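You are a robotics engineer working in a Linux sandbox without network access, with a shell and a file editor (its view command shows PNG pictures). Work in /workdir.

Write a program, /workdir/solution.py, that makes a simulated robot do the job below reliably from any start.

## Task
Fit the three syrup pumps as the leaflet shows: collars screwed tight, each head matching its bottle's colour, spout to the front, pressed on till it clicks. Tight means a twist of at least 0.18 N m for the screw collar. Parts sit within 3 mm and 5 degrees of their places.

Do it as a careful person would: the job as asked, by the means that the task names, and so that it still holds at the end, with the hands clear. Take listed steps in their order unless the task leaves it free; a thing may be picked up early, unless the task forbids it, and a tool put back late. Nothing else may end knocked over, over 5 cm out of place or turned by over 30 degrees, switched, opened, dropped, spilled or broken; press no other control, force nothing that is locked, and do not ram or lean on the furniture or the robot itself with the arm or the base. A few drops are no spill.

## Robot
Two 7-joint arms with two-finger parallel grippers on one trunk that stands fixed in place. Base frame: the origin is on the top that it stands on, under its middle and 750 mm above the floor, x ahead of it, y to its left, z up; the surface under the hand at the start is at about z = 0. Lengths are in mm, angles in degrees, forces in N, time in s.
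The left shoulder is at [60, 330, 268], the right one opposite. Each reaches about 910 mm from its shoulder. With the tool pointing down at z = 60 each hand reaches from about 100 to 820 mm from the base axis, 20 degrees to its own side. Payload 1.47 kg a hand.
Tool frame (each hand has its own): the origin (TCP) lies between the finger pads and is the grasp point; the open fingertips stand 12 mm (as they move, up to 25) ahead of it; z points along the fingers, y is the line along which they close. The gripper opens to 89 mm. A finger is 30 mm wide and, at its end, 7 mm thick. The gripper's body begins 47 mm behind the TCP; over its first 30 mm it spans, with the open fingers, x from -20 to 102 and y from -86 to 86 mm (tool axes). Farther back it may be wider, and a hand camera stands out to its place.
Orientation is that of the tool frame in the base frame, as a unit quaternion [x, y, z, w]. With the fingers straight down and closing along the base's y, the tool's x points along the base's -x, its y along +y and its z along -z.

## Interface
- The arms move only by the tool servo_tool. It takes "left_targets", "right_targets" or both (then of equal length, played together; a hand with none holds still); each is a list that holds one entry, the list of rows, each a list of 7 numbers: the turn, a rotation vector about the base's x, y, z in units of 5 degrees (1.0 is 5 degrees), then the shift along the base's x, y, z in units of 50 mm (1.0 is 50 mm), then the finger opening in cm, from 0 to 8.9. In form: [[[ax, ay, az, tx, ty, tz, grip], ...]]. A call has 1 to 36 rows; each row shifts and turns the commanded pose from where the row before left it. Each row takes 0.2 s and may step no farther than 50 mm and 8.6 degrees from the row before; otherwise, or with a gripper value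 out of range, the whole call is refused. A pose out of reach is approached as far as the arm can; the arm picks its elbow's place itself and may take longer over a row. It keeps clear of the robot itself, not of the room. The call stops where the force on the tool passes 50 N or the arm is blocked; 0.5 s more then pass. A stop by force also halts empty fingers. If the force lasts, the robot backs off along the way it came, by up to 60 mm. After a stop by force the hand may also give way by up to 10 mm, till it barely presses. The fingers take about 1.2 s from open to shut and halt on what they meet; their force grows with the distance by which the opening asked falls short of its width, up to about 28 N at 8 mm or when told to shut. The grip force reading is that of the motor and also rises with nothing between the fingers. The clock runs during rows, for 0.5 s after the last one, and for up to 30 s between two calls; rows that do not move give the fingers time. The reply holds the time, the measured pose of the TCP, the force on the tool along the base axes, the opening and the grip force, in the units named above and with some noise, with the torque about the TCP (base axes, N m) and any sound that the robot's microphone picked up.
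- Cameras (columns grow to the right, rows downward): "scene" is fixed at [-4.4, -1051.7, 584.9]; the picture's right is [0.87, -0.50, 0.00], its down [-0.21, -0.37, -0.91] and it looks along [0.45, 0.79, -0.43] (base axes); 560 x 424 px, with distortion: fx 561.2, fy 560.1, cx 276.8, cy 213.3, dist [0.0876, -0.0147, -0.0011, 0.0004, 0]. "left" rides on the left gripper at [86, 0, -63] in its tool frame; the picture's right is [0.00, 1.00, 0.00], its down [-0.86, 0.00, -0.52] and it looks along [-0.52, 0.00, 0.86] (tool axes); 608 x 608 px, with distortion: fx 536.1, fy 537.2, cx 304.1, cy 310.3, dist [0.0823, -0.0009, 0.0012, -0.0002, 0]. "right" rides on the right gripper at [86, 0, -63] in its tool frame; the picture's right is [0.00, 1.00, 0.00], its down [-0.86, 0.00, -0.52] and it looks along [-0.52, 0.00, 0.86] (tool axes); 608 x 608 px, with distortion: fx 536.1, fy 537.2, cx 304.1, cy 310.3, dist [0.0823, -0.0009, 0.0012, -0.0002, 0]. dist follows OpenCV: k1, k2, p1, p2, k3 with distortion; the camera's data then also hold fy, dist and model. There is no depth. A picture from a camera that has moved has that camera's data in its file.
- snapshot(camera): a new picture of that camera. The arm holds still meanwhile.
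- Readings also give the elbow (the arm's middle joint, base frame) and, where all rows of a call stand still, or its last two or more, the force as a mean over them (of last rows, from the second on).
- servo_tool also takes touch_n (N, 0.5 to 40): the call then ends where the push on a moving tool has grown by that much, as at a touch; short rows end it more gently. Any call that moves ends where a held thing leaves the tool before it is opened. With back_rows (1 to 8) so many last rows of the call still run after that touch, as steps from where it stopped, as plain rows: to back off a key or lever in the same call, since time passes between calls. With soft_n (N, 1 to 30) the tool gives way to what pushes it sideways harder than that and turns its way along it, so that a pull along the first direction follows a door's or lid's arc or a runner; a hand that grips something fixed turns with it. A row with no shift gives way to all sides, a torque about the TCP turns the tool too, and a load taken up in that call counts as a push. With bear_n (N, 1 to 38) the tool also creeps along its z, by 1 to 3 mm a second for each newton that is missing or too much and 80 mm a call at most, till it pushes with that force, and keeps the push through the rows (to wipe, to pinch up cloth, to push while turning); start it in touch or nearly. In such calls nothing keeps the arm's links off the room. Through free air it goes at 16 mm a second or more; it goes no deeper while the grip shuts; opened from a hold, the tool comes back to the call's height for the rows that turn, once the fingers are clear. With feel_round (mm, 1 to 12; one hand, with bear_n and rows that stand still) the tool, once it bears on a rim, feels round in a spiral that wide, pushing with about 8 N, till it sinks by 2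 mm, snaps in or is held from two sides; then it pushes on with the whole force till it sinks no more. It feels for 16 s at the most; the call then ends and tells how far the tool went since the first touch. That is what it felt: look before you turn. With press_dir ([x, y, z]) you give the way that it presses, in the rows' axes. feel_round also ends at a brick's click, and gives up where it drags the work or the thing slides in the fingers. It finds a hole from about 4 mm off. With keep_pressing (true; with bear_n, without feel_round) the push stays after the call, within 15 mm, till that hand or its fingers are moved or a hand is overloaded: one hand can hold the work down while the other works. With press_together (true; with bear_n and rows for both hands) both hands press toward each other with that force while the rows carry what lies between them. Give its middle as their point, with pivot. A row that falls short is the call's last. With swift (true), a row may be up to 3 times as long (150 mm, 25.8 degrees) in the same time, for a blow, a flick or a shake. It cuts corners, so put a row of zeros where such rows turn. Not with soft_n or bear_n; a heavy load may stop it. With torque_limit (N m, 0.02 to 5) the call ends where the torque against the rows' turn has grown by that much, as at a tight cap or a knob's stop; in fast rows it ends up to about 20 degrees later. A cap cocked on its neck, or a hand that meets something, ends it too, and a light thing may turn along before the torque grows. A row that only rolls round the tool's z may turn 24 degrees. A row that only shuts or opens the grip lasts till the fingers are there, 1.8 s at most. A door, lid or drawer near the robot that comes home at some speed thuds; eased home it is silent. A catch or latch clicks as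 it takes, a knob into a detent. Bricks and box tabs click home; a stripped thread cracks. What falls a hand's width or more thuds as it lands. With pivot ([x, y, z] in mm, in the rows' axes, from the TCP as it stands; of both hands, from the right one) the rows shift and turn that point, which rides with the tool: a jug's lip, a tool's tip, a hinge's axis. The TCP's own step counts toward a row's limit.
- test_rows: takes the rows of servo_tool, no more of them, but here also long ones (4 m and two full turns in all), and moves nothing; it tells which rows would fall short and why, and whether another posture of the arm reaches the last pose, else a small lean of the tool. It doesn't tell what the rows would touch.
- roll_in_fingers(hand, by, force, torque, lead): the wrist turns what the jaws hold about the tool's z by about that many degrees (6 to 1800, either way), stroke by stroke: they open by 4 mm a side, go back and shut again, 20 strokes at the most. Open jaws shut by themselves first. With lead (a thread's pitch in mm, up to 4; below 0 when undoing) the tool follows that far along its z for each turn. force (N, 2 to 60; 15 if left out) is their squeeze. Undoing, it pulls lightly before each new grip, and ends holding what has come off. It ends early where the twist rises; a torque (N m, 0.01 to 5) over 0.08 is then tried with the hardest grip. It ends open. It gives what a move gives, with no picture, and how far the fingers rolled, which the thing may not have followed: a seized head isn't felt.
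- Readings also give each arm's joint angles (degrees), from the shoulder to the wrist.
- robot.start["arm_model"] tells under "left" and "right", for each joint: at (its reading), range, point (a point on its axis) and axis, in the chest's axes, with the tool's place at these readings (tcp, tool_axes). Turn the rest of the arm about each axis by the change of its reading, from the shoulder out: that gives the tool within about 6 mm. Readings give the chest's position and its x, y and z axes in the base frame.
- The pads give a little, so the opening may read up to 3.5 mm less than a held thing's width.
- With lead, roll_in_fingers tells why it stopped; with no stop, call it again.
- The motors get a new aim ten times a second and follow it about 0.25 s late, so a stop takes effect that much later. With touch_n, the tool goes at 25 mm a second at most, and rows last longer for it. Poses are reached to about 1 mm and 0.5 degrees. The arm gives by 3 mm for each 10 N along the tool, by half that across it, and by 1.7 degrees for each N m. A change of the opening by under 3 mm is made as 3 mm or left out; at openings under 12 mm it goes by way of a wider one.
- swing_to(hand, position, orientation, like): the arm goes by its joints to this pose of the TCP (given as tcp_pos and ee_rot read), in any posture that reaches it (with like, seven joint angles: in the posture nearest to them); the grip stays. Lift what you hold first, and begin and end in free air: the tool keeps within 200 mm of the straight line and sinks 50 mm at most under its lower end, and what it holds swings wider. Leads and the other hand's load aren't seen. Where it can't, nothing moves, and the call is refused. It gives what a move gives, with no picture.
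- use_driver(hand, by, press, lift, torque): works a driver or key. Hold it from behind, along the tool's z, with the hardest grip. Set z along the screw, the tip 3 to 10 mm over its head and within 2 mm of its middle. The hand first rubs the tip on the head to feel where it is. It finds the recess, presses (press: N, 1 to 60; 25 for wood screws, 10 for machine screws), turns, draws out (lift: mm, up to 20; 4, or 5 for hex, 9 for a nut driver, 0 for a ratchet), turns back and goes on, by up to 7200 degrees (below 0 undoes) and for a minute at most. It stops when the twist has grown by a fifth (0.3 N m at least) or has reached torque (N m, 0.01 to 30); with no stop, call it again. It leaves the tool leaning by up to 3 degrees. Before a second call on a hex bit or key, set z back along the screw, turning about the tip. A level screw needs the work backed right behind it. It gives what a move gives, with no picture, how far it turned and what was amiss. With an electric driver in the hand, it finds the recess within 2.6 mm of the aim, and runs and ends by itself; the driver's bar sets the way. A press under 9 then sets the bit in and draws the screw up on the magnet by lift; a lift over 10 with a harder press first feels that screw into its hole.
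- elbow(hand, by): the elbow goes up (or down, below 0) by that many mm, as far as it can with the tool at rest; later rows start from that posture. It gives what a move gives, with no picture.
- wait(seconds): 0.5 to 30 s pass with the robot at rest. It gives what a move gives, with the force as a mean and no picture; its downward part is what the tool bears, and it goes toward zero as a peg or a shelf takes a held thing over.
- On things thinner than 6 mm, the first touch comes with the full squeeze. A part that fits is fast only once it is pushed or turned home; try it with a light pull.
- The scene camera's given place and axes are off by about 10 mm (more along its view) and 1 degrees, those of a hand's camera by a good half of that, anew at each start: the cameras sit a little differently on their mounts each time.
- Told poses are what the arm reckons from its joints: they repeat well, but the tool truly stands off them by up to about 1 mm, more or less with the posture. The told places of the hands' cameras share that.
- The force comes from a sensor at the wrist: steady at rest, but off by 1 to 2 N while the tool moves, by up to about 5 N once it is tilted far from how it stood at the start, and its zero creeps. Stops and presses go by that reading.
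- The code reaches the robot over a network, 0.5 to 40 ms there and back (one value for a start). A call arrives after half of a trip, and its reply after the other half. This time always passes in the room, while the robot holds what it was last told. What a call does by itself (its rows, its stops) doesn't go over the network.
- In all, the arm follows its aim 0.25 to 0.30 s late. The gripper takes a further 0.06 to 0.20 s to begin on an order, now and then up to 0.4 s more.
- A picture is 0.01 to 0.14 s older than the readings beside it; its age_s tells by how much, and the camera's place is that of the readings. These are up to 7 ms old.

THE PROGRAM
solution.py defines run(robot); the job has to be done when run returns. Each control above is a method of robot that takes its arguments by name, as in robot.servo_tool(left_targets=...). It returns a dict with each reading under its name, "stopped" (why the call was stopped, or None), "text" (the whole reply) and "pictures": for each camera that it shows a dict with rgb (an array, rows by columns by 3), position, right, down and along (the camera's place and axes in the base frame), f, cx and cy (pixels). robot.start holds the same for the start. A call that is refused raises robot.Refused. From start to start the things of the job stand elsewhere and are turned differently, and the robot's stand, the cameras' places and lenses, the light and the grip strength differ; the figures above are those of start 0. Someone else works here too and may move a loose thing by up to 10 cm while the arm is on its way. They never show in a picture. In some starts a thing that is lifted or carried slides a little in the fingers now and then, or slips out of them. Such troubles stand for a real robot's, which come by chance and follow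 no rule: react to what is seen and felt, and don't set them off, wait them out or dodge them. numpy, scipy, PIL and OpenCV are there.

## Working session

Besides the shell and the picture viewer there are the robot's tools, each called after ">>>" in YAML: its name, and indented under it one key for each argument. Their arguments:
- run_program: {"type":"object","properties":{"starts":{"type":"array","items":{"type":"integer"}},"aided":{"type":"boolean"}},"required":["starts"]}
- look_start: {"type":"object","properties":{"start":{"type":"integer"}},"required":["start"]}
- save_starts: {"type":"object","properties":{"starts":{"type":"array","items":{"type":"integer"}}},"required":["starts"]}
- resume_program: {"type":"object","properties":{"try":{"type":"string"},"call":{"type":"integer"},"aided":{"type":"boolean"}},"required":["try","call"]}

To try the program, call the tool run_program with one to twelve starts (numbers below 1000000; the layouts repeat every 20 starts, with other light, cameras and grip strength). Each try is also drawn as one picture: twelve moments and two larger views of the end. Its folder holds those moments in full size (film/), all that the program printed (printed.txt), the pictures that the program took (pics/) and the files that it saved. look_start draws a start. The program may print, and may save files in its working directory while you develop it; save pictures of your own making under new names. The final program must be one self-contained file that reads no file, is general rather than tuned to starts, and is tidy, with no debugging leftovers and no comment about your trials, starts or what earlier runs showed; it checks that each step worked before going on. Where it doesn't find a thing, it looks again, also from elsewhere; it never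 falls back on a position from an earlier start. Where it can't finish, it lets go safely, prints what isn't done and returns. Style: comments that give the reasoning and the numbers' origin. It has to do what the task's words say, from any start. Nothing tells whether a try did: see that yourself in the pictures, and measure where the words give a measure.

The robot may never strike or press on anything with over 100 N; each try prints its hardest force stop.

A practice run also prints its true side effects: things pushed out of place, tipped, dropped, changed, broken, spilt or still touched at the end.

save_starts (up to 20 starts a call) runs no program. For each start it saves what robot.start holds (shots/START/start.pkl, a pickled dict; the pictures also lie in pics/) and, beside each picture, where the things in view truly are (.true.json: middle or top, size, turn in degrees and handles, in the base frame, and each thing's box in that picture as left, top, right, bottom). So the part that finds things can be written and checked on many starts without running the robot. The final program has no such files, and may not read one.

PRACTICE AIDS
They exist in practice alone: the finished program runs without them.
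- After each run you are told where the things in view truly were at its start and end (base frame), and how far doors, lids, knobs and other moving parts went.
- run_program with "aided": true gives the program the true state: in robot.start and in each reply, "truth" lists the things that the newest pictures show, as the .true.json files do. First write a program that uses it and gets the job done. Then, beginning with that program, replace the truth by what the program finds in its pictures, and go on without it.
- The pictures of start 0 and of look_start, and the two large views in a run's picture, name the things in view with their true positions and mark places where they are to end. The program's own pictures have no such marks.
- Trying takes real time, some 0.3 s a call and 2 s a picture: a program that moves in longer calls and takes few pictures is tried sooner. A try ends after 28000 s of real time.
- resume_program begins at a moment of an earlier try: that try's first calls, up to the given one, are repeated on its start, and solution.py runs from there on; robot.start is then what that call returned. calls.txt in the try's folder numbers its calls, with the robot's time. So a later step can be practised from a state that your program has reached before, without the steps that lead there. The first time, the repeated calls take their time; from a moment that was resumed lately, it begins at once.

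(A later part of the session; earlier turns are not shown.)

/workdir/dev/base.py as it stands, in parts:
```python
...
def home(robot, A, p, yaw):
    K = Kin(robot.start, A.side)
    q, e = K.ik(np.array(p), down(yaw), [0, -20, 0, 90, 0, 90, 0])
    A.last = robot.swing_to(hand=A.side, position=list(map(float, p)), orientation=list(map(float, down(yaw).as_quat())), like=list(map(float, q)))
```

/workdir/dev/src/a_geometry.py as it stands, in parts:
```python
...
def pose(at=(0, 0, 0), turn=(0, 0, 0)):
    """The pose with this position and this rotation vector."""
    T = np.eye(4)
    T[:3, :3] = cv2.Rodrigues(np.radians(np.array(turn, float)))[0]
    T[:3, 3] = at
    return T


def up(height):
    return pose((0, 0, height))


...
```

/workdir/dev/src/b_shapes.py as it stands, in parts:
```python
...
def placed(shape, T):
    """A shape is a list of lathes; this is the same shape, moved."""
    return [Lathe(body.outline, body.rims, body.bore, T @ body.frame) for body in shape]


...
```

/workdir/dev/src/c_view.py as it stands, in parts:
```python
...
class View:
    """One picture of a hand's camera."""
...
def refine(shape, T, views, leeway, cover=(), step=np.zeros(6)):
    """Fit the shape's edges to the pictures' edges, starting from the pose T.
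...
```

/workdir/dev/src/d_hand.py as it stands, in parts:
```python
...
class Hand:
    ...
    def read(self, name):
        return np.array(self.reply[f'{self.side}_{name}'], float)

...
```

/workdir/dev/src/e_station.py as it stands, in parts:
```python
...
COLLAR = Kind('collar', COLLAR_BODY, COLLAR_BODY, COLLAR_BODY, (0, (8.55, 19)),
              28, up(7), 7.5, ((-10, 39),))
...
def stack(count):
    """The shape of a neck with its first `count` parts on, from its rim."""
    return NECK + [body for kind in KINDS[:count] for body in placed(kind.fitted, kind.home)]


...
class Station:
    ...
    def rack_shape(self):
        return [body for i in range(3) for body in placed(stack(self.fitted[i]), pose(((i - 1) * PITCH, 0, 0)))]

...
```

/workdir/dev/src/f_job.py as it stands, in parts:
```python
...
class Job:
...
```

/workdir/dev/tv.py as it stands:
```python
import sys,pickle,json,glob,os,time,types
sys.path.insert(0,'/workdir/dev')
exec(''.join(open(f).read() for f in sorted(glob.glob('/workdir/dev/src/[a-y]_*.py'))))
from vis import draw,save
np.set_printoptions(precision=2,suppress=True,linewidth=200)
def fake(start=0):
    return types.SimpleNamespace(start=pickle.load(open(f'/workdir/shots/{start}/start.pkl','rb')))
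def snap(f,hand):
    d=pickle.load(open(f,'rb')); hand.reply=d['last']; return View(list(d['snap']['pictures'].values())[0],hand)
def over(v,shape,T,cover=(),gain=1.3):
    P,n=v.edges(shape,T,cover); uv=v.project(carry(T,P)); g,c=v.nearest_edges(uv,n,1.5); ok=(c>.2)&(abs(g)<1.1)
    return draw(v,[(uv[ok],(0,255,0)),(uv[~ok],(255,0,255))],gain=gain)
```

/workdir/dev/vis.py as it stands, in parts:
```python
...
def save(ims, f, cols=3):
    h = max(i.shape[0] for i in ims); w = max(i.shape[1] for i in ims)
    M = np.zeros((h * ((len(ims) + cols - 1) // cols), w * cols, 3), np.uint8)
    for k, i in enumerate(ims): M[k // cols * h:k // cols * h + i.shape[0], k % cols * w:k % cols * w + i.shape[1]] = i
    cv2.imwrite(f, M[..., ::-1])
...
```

```bash
cd /workdir/runs; grep -v "      step\|    pic\|locate\[conf\|locate\[spot\|\]      [ch]" 014_start4/printed.txt | cut -c1-210 | tail -42; echo; echo == 16;  grep -v "      step\|    pic\|locate\[conf\|locate\[spot\|\]      [ch]" 014_start16/printed.txt | cut -c1-210 | awk '/EXAMINE collar 1/{c++} c>=2' | head -60
```

```text
[ 751.0| 1002]     locate[track_rack] moved [-0.36 -0.28  0.73] [-0.05  0.45  0.12] support 0.59
[ 751.0| 1015] SURVEY rack [ 428.57 -139.96  141.77] [  -1.27    0.05 -176.88] fitted [1, 1, 1]
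[ 778.5| 1036]     locate[track_rack] moved [-0.27  0.06  0.02] [-0.03  0.26 -0.45] support 0.39
Red bottle: the rack is not where it was.
[ 810.5| 1065]     locate[track_rack] moved [-0.2  -0.25  0.5 ] [-0.04  0.42  0.14] support 0.6
[ 810.5| 1077] SURVEY rack [ 428.56 -139.97  141.65] [  -1.3     0.04 -176.89] fitted [1, 1, 1]
[ 837.6| 1097]     locate[track_rack] moved [-0.13 -0.16  0.05] [-0.07  0.22 -0.41] support 0.38
Red bottle: the rack is not where it was.
[ 869.7| 1126]     locate[track_rack] moved [-0.07 -0.45  0.85] [-0.01  0.41  0.13] support 0.59
[ 869.7| 1139] SURVEY rack [ 428.39 -139.89  141.76] [  -1.28    0.06 -176.86] fitted [1, 1, 1]
[ 894.9| 1158]     locate[take] moved [-0.35  0.01 -0.2 ] [-0.12  0.35  0.  ] support 0.68
[ 898.7| 1161]     locate[take] moved [-0.33  0.02 -0.62] [0.2  0.66 0.  ] support 0.73
[ 902.6| 1168]   call 439 servo_tool heard None stopped stopped in row 1 (right hand): the force on the tool changed [523.8, -134.9, 153.1] [0.4, -0.8, 0.2] w 38.4  
Yellow bottle: the right hand was held up at [ 524. -135.  153.].
[ 909.1| 1197]   call 445 servo_tool heard None stopped stopped in row 2 (right hand): the force on the tool changed [436.3, -135.5, 302.7] [2.5, 1.2, -17.7] w 38.4  
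Yellow bottle: the right hand was held up at [ 436. -136.  303.].
[ 912.7| 1215]   call 449 servo_tool heard None stopped stopped in row 2 (right hand): the force on the tool changed [436.5, -139.7, 302.6] [2.9, 0.1, -16.9] w 38.4  
Yellow bottle: the right hand was held up at [ 436. -140.  303.].
[ 915.9| 1231]   call 450 swing_to heard thud stopped stopped (right hand): the held thing left the tool; the comm [438.1, -138.5, 310.3] [0.1, 0.3, 0.2] w 0.0  
Yellow bottle: the part slipped out of the fingers.
[ 945.7| 1260]     locate[track_rack] moved [-0.    0.29  0.68] [ 0.63  1.28 -0.39] support 0.5
[ 945.7| 1273] SURVEY rack [ 444.21 -124.32  141.58] [ 0.45  1.68 64.29] fitted [1, 1, 1]
[ 970.1| 1290]     locate[take] moved [ 0.51 -0.2  -0.34] [-0.32  0.16  0.  ] support 0.72
[ 973.9| 1293]     locate[take] moved [ 0.02 -0.11 -0.28] [ 0.12  0.22 -0.  ] support 0.7
[ 977.9| 1300]   call 486 servo_tool heard None stopped stopped in row 1 (right hand): the force on the tool changed [403.2, -209.8, 158.0] [-0.1, -1.1, 0.0] w 38.0  
Yellow bottle: the right hand was held up at [ 403. -210.  158.].
[ 979.5| 1308]   call 488 servo_tool heard None stopped stopped in row 5 (right hand): the force on the tool passed  [402.9, -210.6, 228.1] [0.3, 0.0, 0.2] w 0.0  
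Yellow bottle: the right hand was held up at [ 403. -211.  228.].
[1012.9| 1340]     locate[track_rack] moved [ 0.07 -0.02  0.03] [ 0.29  0.16 -0.04] support 0.6
[1012.9| 1355] SURVEY rack [ 437.44 -143.99  141.92] [ 0.74  1.67 57.13] fitted [1, 1, 1]
[1037.8| 1372]     locate[take] moved [ 0.36 -0.01 -0.4 ] [-0.4   0.06  0.  ] support 0.74
[1041.7| 1376]     locate[take] moved [0.03 0.04 0.16] [-0.18  0.16 -0.  ] support 0.72
[1046.2| 1383]   call 526 servo_tool heard None stopped stopped in row 1 (right hand): the force on the tool changed [386.3, -224.3, 157.5] [0.5, 0.1, 0.2] w 38.9  
Yellow bottle: the right hand was held up at [ 386. -224.  158.].
[1047.9| 1389]   call 528 servo_tool heard None stopped stopped in row 6 (right hand): the held thing left the tool; [385.9, -224.2, 278.9] [-0.2, 0.0, 0.1] w 12.4  
Yellow bottle: the part slipped out of the fingers.
[1059.6| 1402]   call 536 servo_tool heard None stopped stopped in row 1 (right hand): the force on the tool changed [386.9, -224.6, 160.6] [1.4, -0.5, 0.9] w 57.3  
Stopped: the right hand was held up at [ 387. -225.  161.].
Not done on the red bottle: collar, head.
Not done on the yellow bottle: collar, head.
Not done on the green bottle: collar, head.
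[1059.6| 1402] END

== 16
[ 622.7|  941] EXAMINE collar 1 off [-0.03  0.07 -0.33] [ 0.27 -0.03 -0.  ] 0.85 rack yaw -71.0 | true [359.0, -186.0, 140.0] yaw -130.0 tilt 0
[ 638.0|  954]     locate[take] moved [ 0.95  0.2  -0.34] [-0.09 -0.1  -0.  ] support 0.91
[ 641.8|  957]     locate[take] moved [-1.31 -0.02  0.96] [-0.    0.21  0.  ] support 0.8
[ 648.2|  966]     locate[check_hold] moved [ 1.42  0.57 -0.5 ] [-0.01 -0.46  0.  ] support 0.91
[ 648.2|  966] PICKED collar None [232.37 -69.53  27.89] tilt 0.1 yaw 0.0 s 0.85 n 4 w 38.9 tool z [ 0.41 -0.   -0.91] [ 66.2 -23.4   1.7 166.2 -40.1  34.5 -79.3]
[ 655.1|  975]     locate[check_hold] moved [ 0.43 -0.06 -0.16] [ 0.02 -0.   -0.  ] support 0.85
[ 655.1|  976]     locate[track_rack] moved [ 0.15 -0.02  0.14] [-0.08  0.03 -0.  ] support 0.83
[ 658.1|  980]     locate[check_hold] moved [-0.26  0.03  0.1 ] [ 0.08 -0.01  0.  ] support 0.87
[ 658.1|  981]     locate[track_rack] moved [-0.54 -1.03  0.12] [ 0.   -0.16  0.35] support 0.82
[ 664.7|  988] lined up 2 off [ 0.07  0.78 58.49] [-0.11  0.1   0.21] tool z [ 0.36 -0.18 -0.91]
[ 667.4|  992]   call 302 servo_tool heard None stopped stopped in row 3 (right hand): the force on the tool changed [379.2, -270.6, 177.6] [-0.3, -0.6, 0.2] w 38.9  
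[ 686.5| 1008]     locate[track_rack] moved [ 0.27  0.94 -0.59] [-0.01  0.31 -0.2 ] support 0.49
Green bottle: the collar does not sit on its bottle.
[ 719.8| 1042]     locate[track_rack] moved [-0.43 -0.12  0.15] [ 0.01  0.03 -0.01] support 0.63
[ 753.1| 1099] SURVEY rack [ 358.91 -185.73  143.24] [  0.14  -0.32 -70.94] fitted [2, 2, 1]
Green bottle: no collar is seen where the hand can take it.
[ 805.7| 1143]     locate[track_rack] moved [-0.29 -0.12  0.21] [ 0.06  0.08 -0.07] support 0.64
[ 840.3| 1201] SURVEY rack [ 358.91 -185.77  143.19] [  0.1   -0.35 -70.95] fitted [2, 2, 1]
Green bottle: no collar is seen where the hand can take it.
[ 892.8| 1244]     locate[track_rack] moved [-0.19 -0.16  0.07] [ 0.07  0.11 -0.11] support 0.64
[ 927.9| 1302] SURVEY rack [ 358.87 -185.91  143.25] [  0.12  -0.3  -70.96] fitted [2, 2, 1]
Green bottle: no collar is seen where the hand can take it.
[ 981.4| 1348]     locate[track_rack] moved [-0.31  0.01 -0.14] [ 0.02 -0.05  0.  ] support 0.64
[1016.6| 1405] SURVEY rack [ 359.03 -185.71  143.15] [  0.08  -0.3  -70.95] fitted [2, 2, 1]
Green bottle: no collar is seen where the hand can take it.
[1070.2| 1447]     locate[track_rack] moved [-0.47  0.23 -0.05] [ 0.04  0.13 -0.1 ] support 0.63
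[1101.3| 1501] SURVEY rack [ 359.29 -185.59  143.1 ] [  0.12  -0.33 -70.95] fitted [2, 2, 1]
Green bottle: no collar is seen where the hand can take it.
[1150.5| 1542]     locate[track_rack] moved [-0.1  -0.11  0.32] [ 0.01  0.13 -0.14] support 0.64
[1182.4| 1597] SURVEY rack [ 359.05 -186.12  143.25] [  0.07  -0.31 -70.93] fitted [2, 2, 1]
Green bottle: no collar is seen where the hand can take it.
[1235.3| 1635]     locate[track_rack] moved [-0.21 -0.08  0.37] [ 0.02  0.07 -0.05] support 0.64
[1270.3| 1695] SURVEY rack [ 358.98 -185.91  143.26] [  0.1   -0.31 -70.94] fitted [2, 2, 1]
Green bottle: no collar is seen where the hand can take it.
[1305.7| 1721]     locate[take] moved [-0.17 -0.39  0.23] [ 0.17 -0.2   0.62] support 0.81
[1309.5| 1725]     locate[take] moved [ 0.04 -0.03  0.17] [ 0.12 -0.34  0.35] support 0.82
[1315.8| 1733]     locate[check_hold] moved [ 0.75 -0.26  0.25] [-0.01 -0.01  0.36] support 0.73
[1315.8| 1733] PICKED head 0 [ 311.05 -378.59   34.07] tilt 0.6 yaw -161.8 s 0.76 n 6 w 27.5 tool z [-0.01 -0.01 -1.  ] [-12.7 -32.1   2.4 168.4   1.2  44.1 130.2]
[1326.0| 1745]     locate[check_hold] moved [-1.   -0.03  0.32] [-0.   -2.99  1.24] support 0.73
[1326.0| 1746]     locate[track_rack] moved [-0.08 -0.16 -0.35] [-0.02  0.13 -0.11] support 0.84
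[1329.3| 1751]     locate[check_hold] moved [-0.42  0.01  0.05] [-0.03 -1.19 -0.47] support 0.79
[1329.3| 1751]     locate[track_rack] moved [ 0.12  0.42 -0.04] [-0.01 -0.04  0.  ] support 0.84
[1336.0| 1766] lined up 0 off [ 0.32 -0.35 15.78] [0.04 0.07 0.08] tool z [-0.06 -0.03 -1.  ]
[1337.3| 1770]   call 622 servo_tool heard None stopped stopped in row 1 (right hand): the force on the tool changed [329.4, -95.5, 216.8] [0.4, 0.0, 0.6] w 27.5  
[1346.8| 1796] press: 15 [329.4 -95.5 212.4] F [-2.96 -2.36 15.61] 
[1376.2| 1839]     locate[track_rack] moved [ 0.08 -0.32  0.07] [ 0.08 -0.1   0.03] support 0.61
[1376.2| 1839] EXAMINE head 0 off [-1.05 -0.02  5.77] [  0.26  -1.84 -13.85] 0.7 rack yaw -71.0 | true [309.0, -98.0, 192.0] yaw -85.0 tilt 3
[1382.4| 1845]     locate[take] moved [-0.39  0.13 -0.05] [-0.1  -0.76 -0.62] support 0.82
[1386.2| 1849]     locate[take] moved [-0.16 -0.09 -0.06] [-0.14 -0.21 -0.24] support 0.77
[1395.2| 1861] TURNED 0 13.9
[1409.6| 1873]     locate[track_rack] moved [ 0.06  0.15 -0.13] [0.03 0.05 0.02] support 0.62
[1409.6| 1874] EXAMINE head 0 off [-1.06 -0.05  6.28] [-0.07 -1.73  0.  ] 0.68 rack yaw -71.0 | true [310.0, -102.0, 193.0] yaw -71.0 tilt 3
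[1419.2| 1882]   call 678 servo_tool heard None stopped stopped in row 1 (right hand): the force on the tool changed [327.9, -95.9, 229.4] [-0.4, -0.4, 0.5] w 0.0  
[1432.8| 1920]   call 688 servo_tool heard snap stopped None [326.8, -96.5, 223.1] [-1.4, -2.0, 21.9] w 0.0  
[1432.8| 1920] press: 46 [326.8 -96.5 223.1] F [-1.26 -1.77 21.74] snap
[1450.3| 1936]     locate[track_rack] moved [-0.15  0.13 -0.12] [ 0.01 -0.02 -0.01] support 0.61
[1450.3| 1936] EXAMINE head 0 off [ 0.12 -0.03  0.9 ] [ 0.12 -0.09  1.66] 0.74 rack yaw -71.0 | true [310.0, -102.0, 186.0] yaw -71.0 tilt 1
[1466.7| 1948]     locate[take] moved [ 0.79 -0.01  0.33] [0.24 0.56 1.05] support 0.87
[1470.5| 1951]     locate[take] moved [-0.48  0.32  0.46] [-0.09  0.11 -0.12] support 0.81
[1476.7| 1960]     locate[check_hold] moved [ 0.49 -0.45 -0.1 ] [-0.04 -0.28  1.78] support 0.82
```

View /workdir/runs/014_start4/film.png

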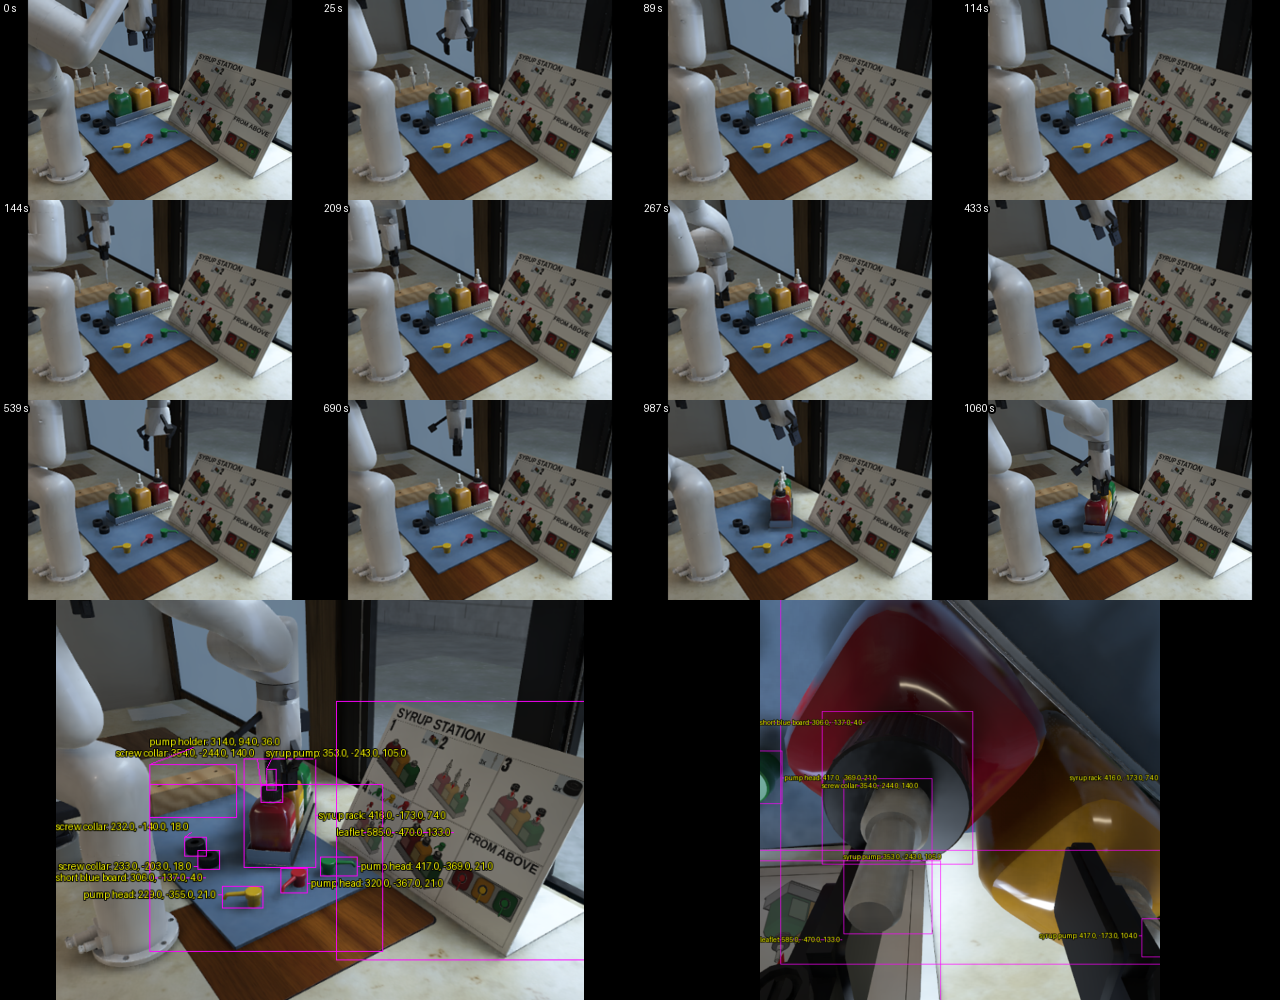

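```bash
cd /workdir/runs; grep -n "" 014_start16/printed.txt | grep -v "      step" | awk '/lined up 2/{c++} c>=2' | head -32 | cut -c1-200; echo; grep -n "" 014_start4/printed.txt | grep -v "      step" | awk '/roll_in/{c++} c>=2' | head -8 | cut -c1-200; ls 014_start16/pics | head -5;  ls 014_start16/pics | wc -l
```

```text
194:[ 664.7|  988] lined up 2 off [ 0.07  0.78 58.49] [-0.11  0.1   0.21] tool z [ 0.36 -0.18 -0.91]
195:[ 667.4|  992]   call 302 servo_tool heard None stopped stopped in row 3 (right hand): the force on the tool changed [379.2, -270.6, 177.6] [-0.3, -0.6, 0.2] w 38.9  
196:[ 680.0| 1002]     pic 59 (call 310)
197:[ 686.5| 1007]     pic 60 (call 313)
198:[ 686.5| 1008]     locate[track_rack] moved [ 0.27  0.94 -0.59] [-0.01  0.31 -0.2 ] support 0.49
199:[ 686.5| 1009]     locate[spot_fitted] moved [-0.61 -1.06  8.45] [ 0.11 -0.03 -0.  ] support 0.44
200:Green bottle: the collar does not sit on its bottle.
201:[ 693.9| 1014]     pic 61 (call 317)
202:[ 696.6| 1016]     pic 62 (call 320)
203:[ 699.1| 1019]     pic 63 (call 323)
204:[ 703.0| 1022]     pic 64 (call 326)
205:[ 711.5| 1032]     pic 65 (call 329)
206:[ 715.6| 1036]     pic 66 (call 332)
207:[ 719.8| 1039]     pic 67 (call 335)
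208:[ 719.8| 1042]     locate[track_rack] moved [-0.43 -0.12  0.15] [ 0.01  0.03 -0.01] support 0.63
209:[ 719.8| 1043]     locate[spot_fitted] moved [0.31 0.08 0.47] [ 0.15 -0.2   0.  ] support 0.07
210:[ 719.8| 1043]     locate[spot_fitted] moved [ -0.72  -0.13 -16.42] [ 0.06  1.03 -0.  ] support 0.09
211:[ 719.8| 1044]     locate[spot_fitted] moved [-0.64 -1.15  8.98] [ 0.5  -0.42 -0.  ] support 0.52
212:[ 719.8| 1050]     locate[confirm] moved [-0.49 -0.59 -0.98] [ 0.  0. -0.] support 0.84
213:[ 719.8| 1051]     locate[confirm] moved [ 0.01  0.27 -0.34] [0.   0.   0.52] support 0.81
214:[ 719.8| 1052]     locate[confirm] moved [ 0.13 -0.55 -0.74] [0. 0. 0.] support 0.69
215:[ 719.8| 1053]     locate[confirm] moved [ 0.06  0.12 -0.22] [ 0.   0.  -1.4] support 0.71
216:[ 719.8| 1053]     locate[confirm] moved [-0.01 -0.03 -0.14] [0. 0. 0.] support 0.91
217:[ 719.8| 1053]     locate[confirm] moved [ 0.01 -0.08 -0.24] [ 0.    0.   -0.89] support 0.87
218:[ 737.4| 1063]     pic 68 (call 338)
219:[ 740.1| 1066]     pic 69 (call 341)
220:[ 743.2| 1069]     pic 70 (call 344)
221:[ 746.0| 1071]     pic 71 (call 347)
222:[ 748.6| 1074]     pic 72 (call 350)
223:[ 753.1| 1077]     pic 73 (call 353)
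224:[ 753.1| 1078]     locate[spot_fitted] moved [0.31 0.08 0.47] [ 0.15 -0.2   0.  ] support 0.07
225:[ 753.1| 1078]     locate[spot_fitted] moved [ -0.72  -0.13 -16.42] [ 0.06  1.03 -0.  ] support 0.09

117:[ 410.7|  637]   call 196 roll_in_fingers heard None stopped the twist at the wrist rose to the torque asked for [523.2, -134.7, 155.4] [0.3, 0.0, 0.2] w 57.3 360.0 5
118:[ 420.9|  646]     pic 36 (call 204)
119:[ 427.4|  652]     pic 37 (call 207)
120:[ 427.4|  654]     locate[track_rack] moved [-0.08  0.14 -0.17] [ 0.03  0.07 -0.2 ] support 0.4
121:Red bottle: the rack is not where it was.
122:[ 434.2|  660]     pic 38 (call 211)
123:[ 437.0|  663]     pic 39 (call 214)
124:[ 441.1|  667]     pic 40 (call 217)
000_left.json
000_left.png
000_right.json
000_right.png
000_scene.json
360
```

```bash
cd /workdir/dev; cat > rv.py <<'EOF'
exec(open('/workdir/dev/tv.py').read())
import re
class Run:
    def __init__(s,name):
        s.name=name; s.log=pickle.load(open(f'/workdir/runs/{name}/replay.pkl','rb'))
        s.text=open(f'/workdir/runs/{name}/printed.txt').read()
        start=s.dec(s.log[0][2]); s.job=Job(types.SimpleNamespace(start=start)); s.hand=s.job.hand
        m=re.findall(r'calibrate \S+ \[(.*?)\] \[(.*?)\]',s.text)
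        if m: s.hand.mount=s.hand.told_mount@pose(*[[float(x) for x in a.split()] for a in m[-1]])
        s.pics=[None]; last=start
        for name,kw,rep in s.log[1:]:
            if name=='snapshot': s.pics.append((last,rep))
            elif isinstance(rep,dict) and 'right_tcp_pos' in rep: last=rep
        m=re.findall(r'SURVEY rack \[(.*?)\] \[(.*?)\]',s.text)
        s.racks=[pose(*[[float(x) for x in a.split()] for a in q]) for q in m]
    def dec(s,rep):
        rep=dict(rep); rep['pictures']={k:{**v,'rgb':cv2.imdecode(v['rgb'],1)} for k,v in rep['pictures'].items()}; return rep
    def view(s,n):
        last,rep=s.pics[n]; s.hand.reply=last
        v=View(s.dec(rep)['pictures']['right'],s.hand); v.truth=rep.get('truth'); return v
EOF
cat > t12.py <<'EOF'
exec(open('/workdir/dev/rv.py').read())
ims=[]
R=Run('014_start16'); S=R.job.station; S.rack=R.racks[-1]; S.fitted=[2,2,1]
vs=[R.view(59),R.view(60)]
rim=S.rim(2); T=rim@COLLAR.home@up(8.5); below=placed(stack(1),inv(T)@rim)
T,s=refine(COLLAR.fitted,T,vs,(.7,.7,1,1,1,0),below); print(s,(inv(rim)@T)[:3,3])
for v in vs: ims.append(over(v,COLLAR.fitted,T,below,gain=2.5))
ims.append(over(vs[0],S.rack_shape(),S.rack))
R=Run('014_start4'); S=R.job.station; S.rack=R.racks[1]; S.fitted=[1,1,1]
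vs=[R.view(36),R.view(37)]
for v in vs: ims.append(over(v,S.rack_shape(),S.rack))
save(ims,'m.png')
EOF
python3 t12.py
```

```text
0.3394495412844037 [ 0.56 -0.53 16.46]
```

View /workdir/dev/m.png

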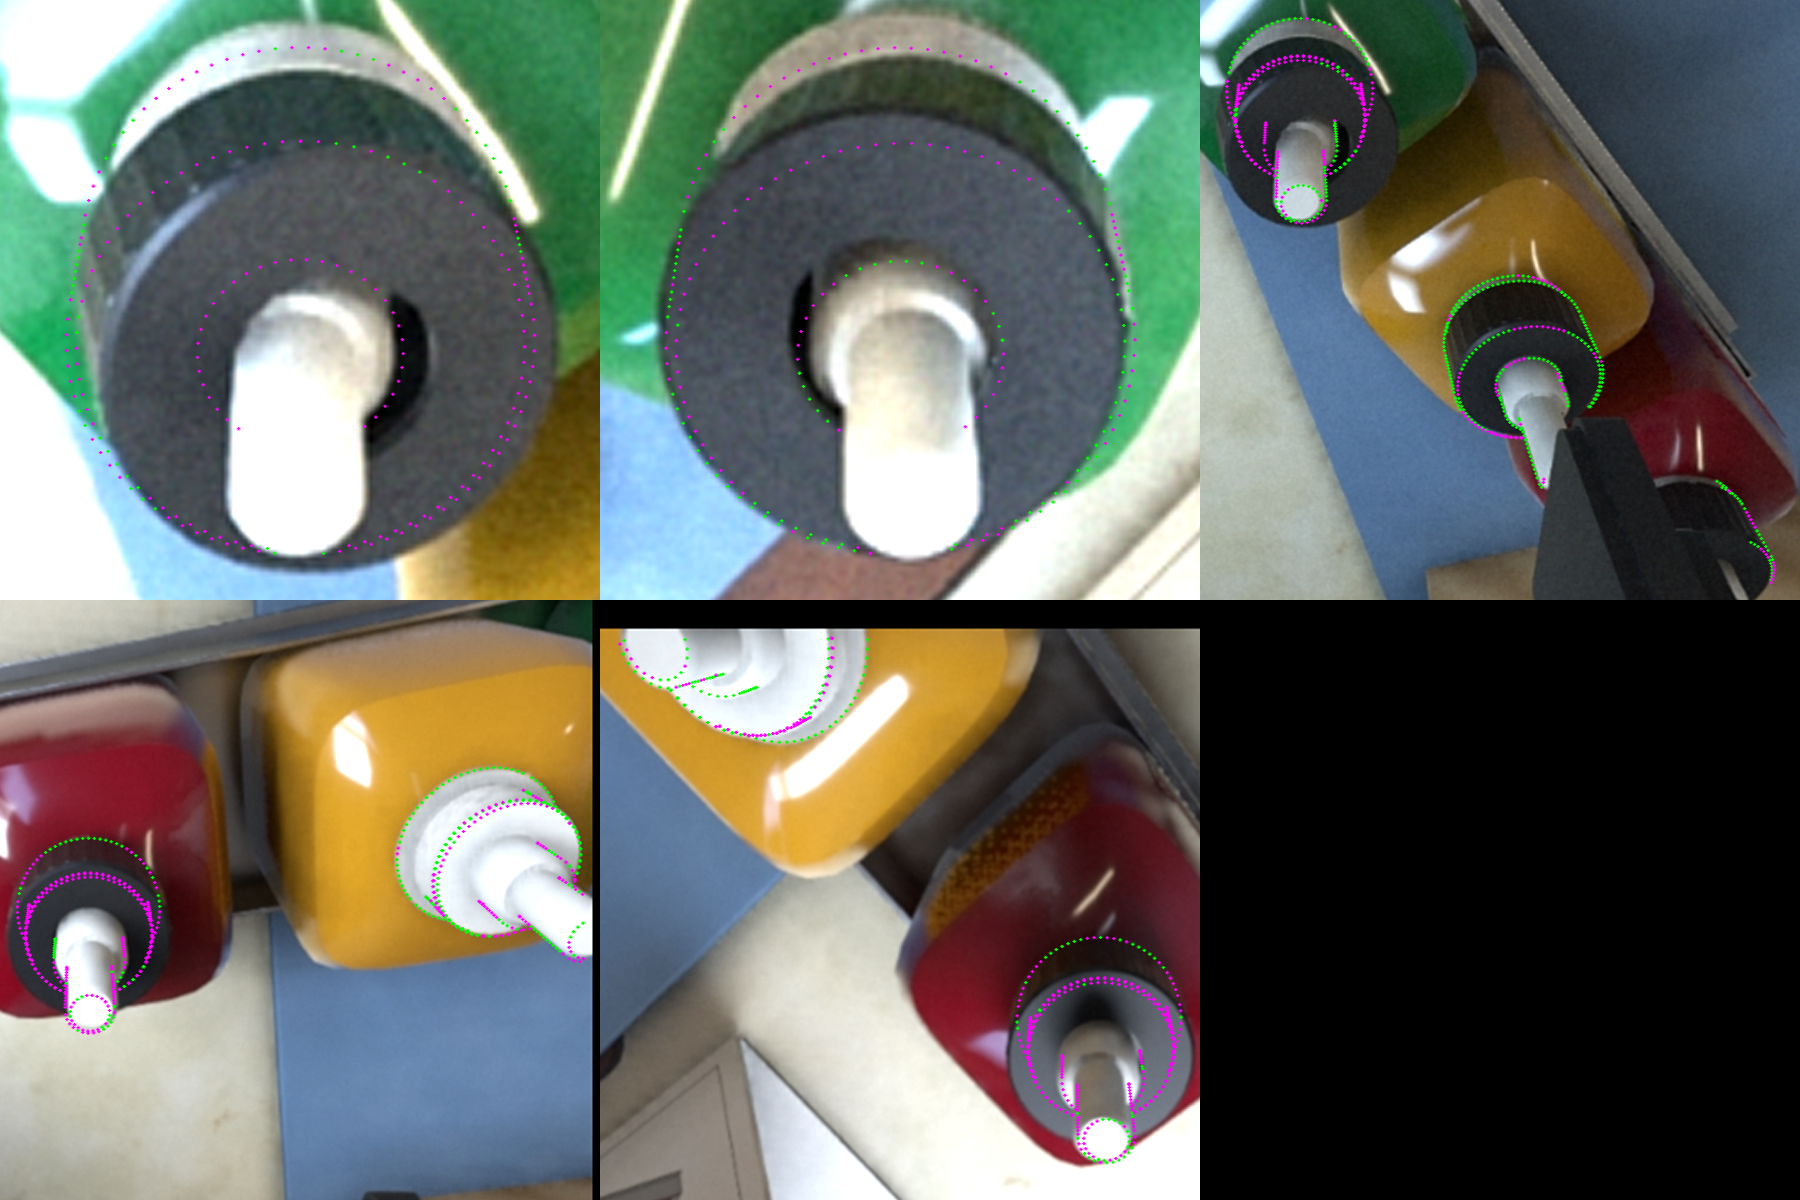

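```bash
cd /workdir/runs; awk '/PICKED head 0/{c++} c>=1' 014_start16/printed.txt | head -48 | cut -c1-200; awk '/PICKED head 1/{c++} c>=1' 014_start16/printed.txt | head -42 | cut -c1-200
```

```text
[1315.8| 1733] PICKED head 0 [ 311.05 -378.59   34.07] tilt 0.6 yaw -161.8 s 0.76 n 6 w 27.5 tool z [-0.01 -0.01 -1.  ] [-12.7 -32.1   2.4 168.4   1.2  44.1 130.2]
[1326.0| 1745]     pic 155 (call 613)
[1326.0| 1745]     locate[check_hold] moved [-1.   -0.03  0.32] [-0.   -2.99  1.24] support 0.73
[1326.0| 1746]     locate[track_rack] moved [-0.08 -0.16 -0.35] [-0.02  0.13 -0.11] support 0.84
[1329.3| 1750]     pic 156 (call 616)
[1329.3| 1751]     locate[check_hold] moved [-0.42  0.01  0.05] [-0.03 -1.19 -0.47] support 0.79
[1329.3| 1751]     locate[track_rack] moved [ 0.12  0.42 -0.04] [-0.01 -0.04  0.  ] support 0.84
[1336.0| 1766] lined up 0 off [ 0.32 -0.35 15.78] [0.04 0.07 0.08] tool z [-0.06 -0.03 -1.  ]
[1337.3| 1770]   call 622 servo_tool heard None stopped stopped in row 1 (right hand): the force on the tool changed [329.4, -95.5, 216.8] [0.4, 0.0, 0.6] w 27.5  
[1338.7| 1773]       step [329.5 -95.4 216.8] F [-1.02 -1.2   4.53] M [-0.05  0.05 -0.02] 
[1340.0| 1777]       step [329.7 -95.2 216.2] F [-2.14 -2.13  7.32] M [-0.04  0.1  -0.02] 
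[1341.4| 1781]       step [329.7 -95.3 215.8] F [-2.42 -1.19  9.09] M [-0.04  0.15 -0.02] 
[1342.8| 1785]       step [329.6 -95.4 215.1] F [-1.58 -2.57 11.18] M [-0.1   0.1  -0.01] 
[1344.1| 1789]       step [329.4 -95.4 212.9] F [-1.8  -2.79 10.89] M [-0.08  0.11 -0.02] 
[1345.5| 1792]       step [329.4 -95.5 212.9] F [-1.74 -1.57 12.67] M [-0.03  0.05 -0.02] 
[1346.8| 1796]       step [329.4 -95.5 212.4] F [-2.85 -2.45 15.81] M [-0.09  0.13 -0.02] 
[1346.8| 1796] press: 15 [329.4 -95.5 212.4] F [-2.96 -2.36 15.61] 
[1348.2| 1800]       step [329.4 -95.5 212.4] F [0.86 0.8  6.4 ] M [ 0.03  0.02 -0.02] 
[1349.6| 1804]       step [329.3 -95.5 212.4] F [2.49 2.3  2.25] M [ 0.07 -0.05 -0.03] 
[1350.9| 1807]       step [329.3 -95.6 212.5] F [3.38 3.03 0.12] M [ 0.09 -0.13 -0.02] 
[1352.3| 1811]       step [329.3 -95.5 212.5] F [2.55 1.01 1.1 ] M [ 0.04 -0.08 -0.02] 
[1353.7| 1814]       step [329.3 -95.5 212.5] F [0.96 2.35 2.14] M [ 0.08 -0.05 -0.01] 
[1355.0| 1818]       step [329.3 -95.6 212.5] F [1.73 3.21 0.19] M [ 0.12 -0.04 -0.03] 
[1356.4| 1821]       step [329.4 -95.5 212.5] F [0.55 0.84 0.85] M [ 0.   -0.01 -0.01] 
[1369.8| 1832]     pic 157 (call 644)
[1376.2| 1837]     pic 158 (call 647)
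[1376.2| 1839]     locate[track_rack] moved [ 0.08 -0.32  0.07] [ 0.08 -0.1   0.03] support 0.61
[1376.2| 1839]     locate[spot_fitted] moved [-0.99  0.01  2.95] [-0.04 -2.02  0.  ] support 0.7
[1376.2| 1839] EXAMINE head 0 off [-1.05 -0.02  5.77] [  0.26  -1.84 -13.85] 0.7 rack yaw -71.0 | true [309.0, -98.0, 192.0] yaw -85.0 tilt 3
[1382.4| 1845]     pic 159 (call 653)
[1382.4| 1845]     locate[take] moved [-0.39  0.13 -0.05] [-0.1  -0.76 -0.62] support 0.82
[1386.2| 1849]     pic 160 (call 656)
[1386.2| 1849]     locate[take] moved [-0.16 -0.09 -0.06] [-0.14 -0.21 -0.24] support 0.77
[1395.2| 1861] TURNED 0 13.9
[1403.1| 1867]     pic 161 (call 669)
[1409.6| 1872]     pic 162 (call 672)
[1409.6| 1873]     locate[track_rack] moved [ 0.06  0.15 -0.13] [0.03 0.05 0.02] support 0.62
[1409.6| 1874]     locate[spot_fitted] moved [-0.99 -0.07  3.51] [-0.04 -1.93 -0.  ] support 0.68
[1409.6| 1874] EXAMINE head 0 off [-1.06 -0.05  6.28] [-0.07 -1.73  0.  ] 0.68 rack yaw -71.0 | true [310.0, -102.0, 193.0] yaw -71.0 tilt 3
[1419.2| 1882]   call 678 servo_tool heard None stopped stopped in row 1 (right hand): the force on the tool changed [327.9, -95.9, 229.4] [-0.4, -0.4, 0.5] w 0.0  
[1420.5| 1885]       step [328.  -95.8 229.3] F [-1.39 -1.32  4.27] M [-0.02  0.05 -0.03] 
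[1421.9| 1889]       step [327.7 -96.  229.1] F [-2.6  -0.92  7.35] M [-0.02  0.12 -0.01] 
[1423.2| 1893]       step [327.4 -96.  228.9] F [-3.96 -2.61  9.99] M [-0.07  0.15 -0.03] 
[1424.6| 1897]       step [327.4 -95.9 228.9] F [-4.41 -2.17 13.12] M [-0.06  0.22 -0.02] 
[1426.0| 1901]       step [327.3 -95.5 228.3] F [-4.55 -2.76 16.09] M [-0.11  0.22 -0.02] 
[1427.3| 1905]       step [327.1 -95.4 228. ] F [-4.33 -3.32 19.13] M [-0.13  0.21 -0.02] 
[1428.7| 1909]       step [327.  -95.7 227.8] F [-3.91 -2.67 20.62] M [-0.09  0.17 -0.03] 
[1430.1| 1913]       step [327.1 -96.  227.2] F [-4.87 -3.06 23.86] M [-0.12  0.23 -0.02] 
[1476.7| 1960] PICKED head 1 [ 218.77 -374.74   34.54] tilt 0.7 yaw 142.9 s 0.82 n 6 w 27.5 tool z [-0.22  0.33 -0.92] [-33.5 -32.5   3.4 167.4  13.   67.   18.7]
[1483.3| 1967]     pic 168 (call 720)
[1483.3| 1967]     locate[check_hold] moved [-0.18 -0.13  0.07] [ 0.03 -0.1  -0.01] support 0.88
[1483.3| 1968]     locate[track_rack] moved [-0.33 -0.01  0.29] [ 0.19  0.12 -0.04] support 0.67
[1486.5| 1972]     pic 169 (call 723)
[1486.5| 1973]     locate[check_hold] moved [ 0.09 -0.01 -0.04] [ 0.04 -0.06  0.04] support 0.86
[1486.5| 1973]     locate[track_rack] moved [ 0.03 -0.25  0.07] [ 0.11 -0.14 -0.05] support 0.66
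[1489.7| 1978] lined up 1 off [ 0.08  0.25 16.06] [-0.15 -0.2   0.01] tool z [-0.4   0.02 -0.92]
[1491.0| 1981]   call 726 servo_tool heard None stopped stopped in row 1 (right hand): the force on the tool changed [366.6, -186.1, 213.6] [2.1, 1.0, -3.6] w 27.5  
[1492.3| 1983]       step [ 366.7 -186.   213.7] F [-0.32  0.1   2.82] M [-0.05  0.07  0.01] 
[1493.7| 1986]       step [ 366.8 -185.8  212.5] F [-1.37 -0.27  5.83] M [-0.07  0.14  0.02] 
[1495.0| 1989]       step [ 366.9 -186.2  212.1] F [-2.61 -0.73  8.91] M [-0.11  0.17  0.04] 
[1496.4| 1992]       step [ 366.7 -186.3  211.6] F [-1.31 -0.08 11.06] M [-0.05  0.16  0.01] 
[1497.8| 1994]       step [ 366.6 -186.1  211. ] F [-1.84 -0.26 13.14] M [-0.08  0.25  0.03] 
[1499.1| 1997]       step [ 366.7 -186.1  210.5] F [-2.8  -0.52 15.47] M [-0.05  0.23  0.01] 
[1499.1| 1997] press: 15 [ 366.7 -186.1  210.5] F [-3.2  -0.92 14.99] 
[1500.5| 2000]       step [ 366.4 -186.1  210.5] F [2.73 0.46 4.08] M [-0.04  0.01  0.01] 
[1501.9| 2003]       step [ 366.4 -186.1  210.5] F [2.59 1.66 2.23] M [-0.03 -0.02  0.  ] 
[1503.2| 2005]       step [ 366.4 -186.1  210.5] F [ 3.5   2.07 -0.13] M [-0.03 -0.05  0.02] 
[1504.6| 2008]       step [ 366.4 -186.1  210.5] F [ 3.43  1.98 -0.06] M [-0.02 -0.08  0.02] 
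[1506.0| 2010]       step [ 366.4 -186.   210.5] F [ 2.43 -0.61  3.19] M [-0.07  0.02  0.04] 
[1507.3| 2013]       step [ 366.4 -186.   210.5] F [0.98 0.3  1.16] M [-0.08  0.01  0.03] 
[1517.0| 2020]     pic 170 (call 746)
[1523.4| 2024]     pic 171 (call 749)
[1523.4| 2026]     locate[track_rack] moved [0.31 0.21 0.2 ] [-0.22  0.05 -0.02] support 0.53
[1523.4| 2026]     locate[spot_fitted] moved [ 0.05 -0.16  1.34] [ 0.12 -0.18  0.  ] support 0.76
[1523.4| 2026] EXAMINE head 1 off [ 0.06 -0.16  4.37] [ 0.17 -0.21 -3.49] 0.76 rack yaw -71.1 | true [340.0, -191.0, 190.0] yaw -73.0 tilt 1
[1530.7| 2031]     pic 172 (call 755)
[1530.7| 2031]     locate[take] moved [ 0.05 -0.24 -0.1 ] [-0.05 -0.06  0.57] support 0.82
[1534.5| 2034]     pic 173 (call 758)
[1534.5| 2034]     locate[take] moved [-0.09  0.05 -0.05] [ 0.17 -0.38 -0.12] support 0.82
[1543.3| 2042] TURNED 1 3.5
[1551.5| 2047]     pic 174 (call 771)
[1558.0| 2051]     pic 175 (call 774)
[1558.0| 2052]     locate[track_rack] moved [-0.05  0.   -0.06] [-0.12  0.02  0.04] support 0.53
[1558.0| 2053]     locate[spot_fitted] moved [ 0.17 -0.14  1.43] [ 0.1  -0.09  0.  ] support 0.77
[1558.0| 2053] EXAMINE head 1 off [ 0.18 -0.15  4.44] [ 0.12 -0.13 -0.21] 0.77 rack yaw -71.1 | true [341.0, -192.0, 190.0] yaw -70.0 tilt 0
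[1567.9| 2059]   call 780 servo_tool heard None stopped stopped in row 1 (right hand): the force on the tool changed [358.9, -185.6, 227.4] [-0.6, -0.3, 1.5] w 0.0  
[1569.3| 2062]       step [ 359.  -185.6  227.3] F [-1.66 -1.03  4.71] M [ 0.    0.1  -0.02] 
[1570.7| 2065]       step [ 359.  -185.5  227.3] F [-3.4  -1.88  8.59] M [ 0.01  0.19 -0.02] 
[1572.0| 2067]       step [ 358.8 -185.5  227.2] F [-1.94 -1.17 11.25] M [ 0.02  0.14 -0.02] 
[1573.4| 2071]       step [ 358.8 -185.4  227.2] F [-3.2  -1.83 14.92] M [-0.06  0.18 -0.01] 
```

```bash
cd /workdir/runs; for r in 014_start1 014_start9 014_start16 014_start2 014_start11 014_start4; do echo == $r; grep "locate\[check_hold" $r/printed.txt | python3 -c "
import sys,re
for l in sys.stdin:
    v=[float(x) for x in re.findall(r'-?\d+\.\d*',l.split('moved')[1])]
    if max(map(abs,v[:3]))>1.2 or max(map(abs,v[3:6]))>1.5 or v[6]<0.66: print(l.rstrip())
"; done; grep -n "left the tool\|slip\|thud" 01[0-3]*/printed.txt | cut -c1-250
```

```text
== 014_start1
[ 605.3|  938]     locate[check_hold] moved [ 1.37  0.04 -0.59] [-0.02 -0.5  -0.  ] support 0.91
[ 807.6| 1229]     locate[check_hold] moved [-1.42  0.1   0.21] [-0.12 -3.84 -1.67] support 0.81
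[1056.7| 1601]     locate[check_hold] moved [0.09 0.06 0.25] [-0.03 -0.56  5.97] support 0.8
== 014_start9
[ 272.4|  373]     locate[check_hold] moved [ 1.27  0.11 -0.72] [-0.04 -0.65  0.  ] support 0.88
[ 812.3| 1182]     locate[check_hold] moved [-0.1  -0.02 -0.04] [ 0.01 -1.79  7.94] support 0.8
== 014_start16
[ 247.8|  377]     locate[check_hold] moved [ 0.19 -0.01 -0.17] [-0.05 -0.01 -0.  ] support 0.63
[ 648.2|  966]     locate[check_hold] moved [ 1.42  0.57 -0.5 ] [-0.01 -0.46  0.  ] support 0.91
[1326.0| 1745]     locate[check_hold] moved [-1.   -0.03  0.32] [-0.   -2.99  1.24] support 0.73
[1476.7| 1960]     locate[check_hold] moved [ 0.49 -0.45 -0.1 ] [-0.04 -0.28  1.78] support 0.82
== 014_start2
== 014_start11
[ 210.2|  325]     locate[check_hold] moved [-0.04 -0.21  0.19] [-0.   -0.17  0.  ] support 0.64
== 014_start4
011_start8/printed.txt:46:open       283.6 [ 379.2 -100.9  210.3] lean [ 0.34 -0.  ] F [0.2, 0.3, 0.1] M [-0.04, 0.03, -0.01] w 43.9 0.1 None {'heard': 'thud'}
012_start8/printed.txt:131:[ 546.9|  644]   call 287 servo_tool heard None stopped stopped in row 4 (right hand): the held thing left the tool; the commanded pose is now the measured one [240.6, -20.8, 179.9] [0.7, -0.1, -0.6] w 0.0  
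012_start8/printed.txt:132:green bottle: the right hand was held up at [241. -21. 180.]: stopped in row 4 (right hand): the held thing left the tool; the commanded pose is now the measured one
013_start9/printed.txt:53:[ 166.9|  248]   call 118 servo_tool heard None stopped stopped in row 3 (right hand): the held thing left the tool; the commanded pose is now the measured one [431.5, -32.3, 226.3] [-0.4, 0.4, 0.2] w 0.0  
```

```bash
cd /workdir/runs; sed -n 120,150p 012_start8/printed.txt | cut -c1-220; echo; sed -n 40,56p 013_start9/printed.txt | cut -c1-220; sed -n 280,290p 012_start8/calls.txt | cut -c1-200; sed -n 108,120p 013_start9/calls.txt | cut -c1-200
```

```text
[ 515.6|  617]   call 263 roll_in_fingers heard None stopped the twist at the wrist rose to the torque asked for [379.3, -100.9, 156.1] [0.6, -0.3, 0.0] w 57.1 360.0 5
[ 519.5|  620]   pic 39 (call 266)
[ 519.5|  621]     locate[inspect] moved [ 0.13 -0.27 -4.31] [-0.25 -0.49 -0.  ] support 0.78
[ 519.5|  621] inspect collar 1 [ 0.13 -0.27 -1.31] [-0.25 -0.49 -0.  ]
[ 535.2|  631]   pic 40 (call 276)
[ 535.2|  631]     locate[pick] moved [ 0.96  0.21 -0.25] [-0.08 -0.81  0.  ] support 0.93
[ 539.1|  634]   pic 41 (call 279)
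[ 539.1|  634]     locate[pick] moved [ 0.44 -0.18 -0.8 ] [-0.25  0.12  0.  ] support 0.82
[ 545.5|  643]   pic 42 (call 285)
[ 545.5|  643]     locate[check_hold] moved [-0.08 -0.01  0.26] [0.   0.06 0.  ] support 0.85
[ 545.5|  643] PICKED collar 2 at [241.16 -20.21  25.86] [-0.33 -0.69 -0.  ] w 38.9 27.5 tool z [ 0.01 -0.   -1.  ] [  57.8   -7.8    2.3  150.3   -0.8   37.2 -119.2]
[ 546.9|  644]   call 287 servo_tool heard None stopped stopped in row 4 (right hand): the held thing left the tool; the commanded pose is now the measured one [240.6, -20.8, 179.9] [0.7, -0.1, -0.6] w 0.0  
green bottle: the right hand was held up at [241. -21. 180.]: stopped in row 4 (right hand): the held thing left the tool; the commanded pose is now the measured one
[ 552.9|  649]   pic 43 (call 292)
[ 556.8|  653]   pic 44 (call 297)
[ 560.7|  656]   pic 45 (call 302)
[ 566.0|  660]   pic 46 (call 307)
[ 566.0|  666] rack [ 379.97 -100.51  142.78] [ -0.37  -0.29 -90.19]
[ 566.0|  666]      collar None [247.2  -29.48  25.7 ] [0. 0. 0.] 1.79 2
[ 566.0|  666]      head 2 [ 401.76 -352.58   33.8 ] [ 0.    0.   56.79] 2.53 3
[ 566.0|  666]      head 0 [ 332.54 -325.09   34.48] [  -0.     -0.   -170.44] 2.3 3
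[ 566.0|  666]      head 1 [ 241.12 -325.19   34.95] [  0.     0.   144.46] 0.77 1
[ 578.9|  676]   pic 47 (call 314)
green bottle: the collar has left the fingers
[ 584.5|  681]   pic 48 (call 319)
[ 588.5|  685]   pic 49 (call 324)
[ 592.3|  689]   pic 50 (call 329)
[ 597.5|  693]   pic 51 (call 334)
[ 597.5|  700] rack [ 379.92 -100.47  142.59] [ -0.27  -0.16 -90.15]
[ 597.5|  700]      collar None [247.31 -29.5   26.  ] [0. 0. 0.] 1.79 2
[ 597.5|  700]      head 2 [ 401.66 -352.68   33.39] [ 0.    0.   56.64] 2.46 3

[ 138.7|  212]     locate[pick] moved [-0.24 -0.14  0.08] [ 0.12 -0.07  0.  ] support 0.8
[ 142.5|  215]   pic 15 (call 98)
[ 142.5|  216]     locate[pick] moved [ 0.15  0.1  -0.09] [-0.08  0.04 -0.  ] support 0.8
[ 149.0|  224]   pic 16 (call 104)
[ 149.0|  225]     locate[check_hold] moved [ 0.18 -0.7  -0.08] [ 0.21 -0.14  0.  ] support 0.78
[ 149.0|  225] PICKED pump 1 at [330.09 125.34 130.05] [ 0.05 -0.03 -0.  ] w 15.9 28.0 tool z [ 0.  0. -1.] [  56.2   11.6    3.5  104.    -0.8   64.4 -120. ]
[ 156.4|  233]   pic 17 (call 111)
[ 156.4|  234]     locate[check_hold] moved [ 0.12  0.01 -0.13] [0.03 0.05 0.  ] support 0.76
[ 156.4|  234]     locate[track_rack] moved [-0.08 -0.26  0.03] [0.   0.13 0.1 ] support 0.72
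[ 159.5|  238]   pic 18 (call 114)
[ 159.5|  239]     locate[check_hold] moved [-0.03  0.01  0.02] [-0.    0.03  0.  ] support 0.71
[ 159.5|  240]     locate[track_rack] moved [ 0.15  0.1  -0.03] [ 0.    0.03 -0.07] support 0.71
[ 163.8|  244] brought [430.53 -32.28 141.47] [ 0.16  0.72 -2.61] off [  0.03   0.09 122.1 ] [-0.11 -0.14 -0.14]
[ 166.9|  248]   call 118 servo_tool heard None stopped stopped in row 3 (right hand): the held thing left the tool; the commanded pose is now the measured one [431.5, -32.3, 226.3] [-0.4, 0.4, 0.2] w 0.0  
[ 166.9|  248] lower: left 54.7 F [-0.4  0.4  0.2]
yellow bottle: the dip tube met the neck
[ 172.8|  253]   pic 19 (call 123)
280 539.5 s test_rows
281 540.7 s servo_tool
282 542.1 s servo_tool
283 542.1 s test_rows
284 545.5 s servo_tool
285 545.5 s snapshot
286 545.8 s test_rows
287 546.9 s servo_tool
288 547.0 s test_rows
289 548.8 s servo_tool
290 551.9 s swing_to
108 155.2 s servo_tool
109 155.2 s test_rows
110 156.4 s servo_tool
111 156.4 s snapshot
112 157.4 s test_rows
113 159.5 s servo_tool
114 159.6 s snapshot
115 160.6 s test_rows
116 162.6 s servo_tool
117 163.8 s servo_tool
118 166.9 s servo_tool
119 166.9 s test_rows
120 168.3 s servo_tool
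```

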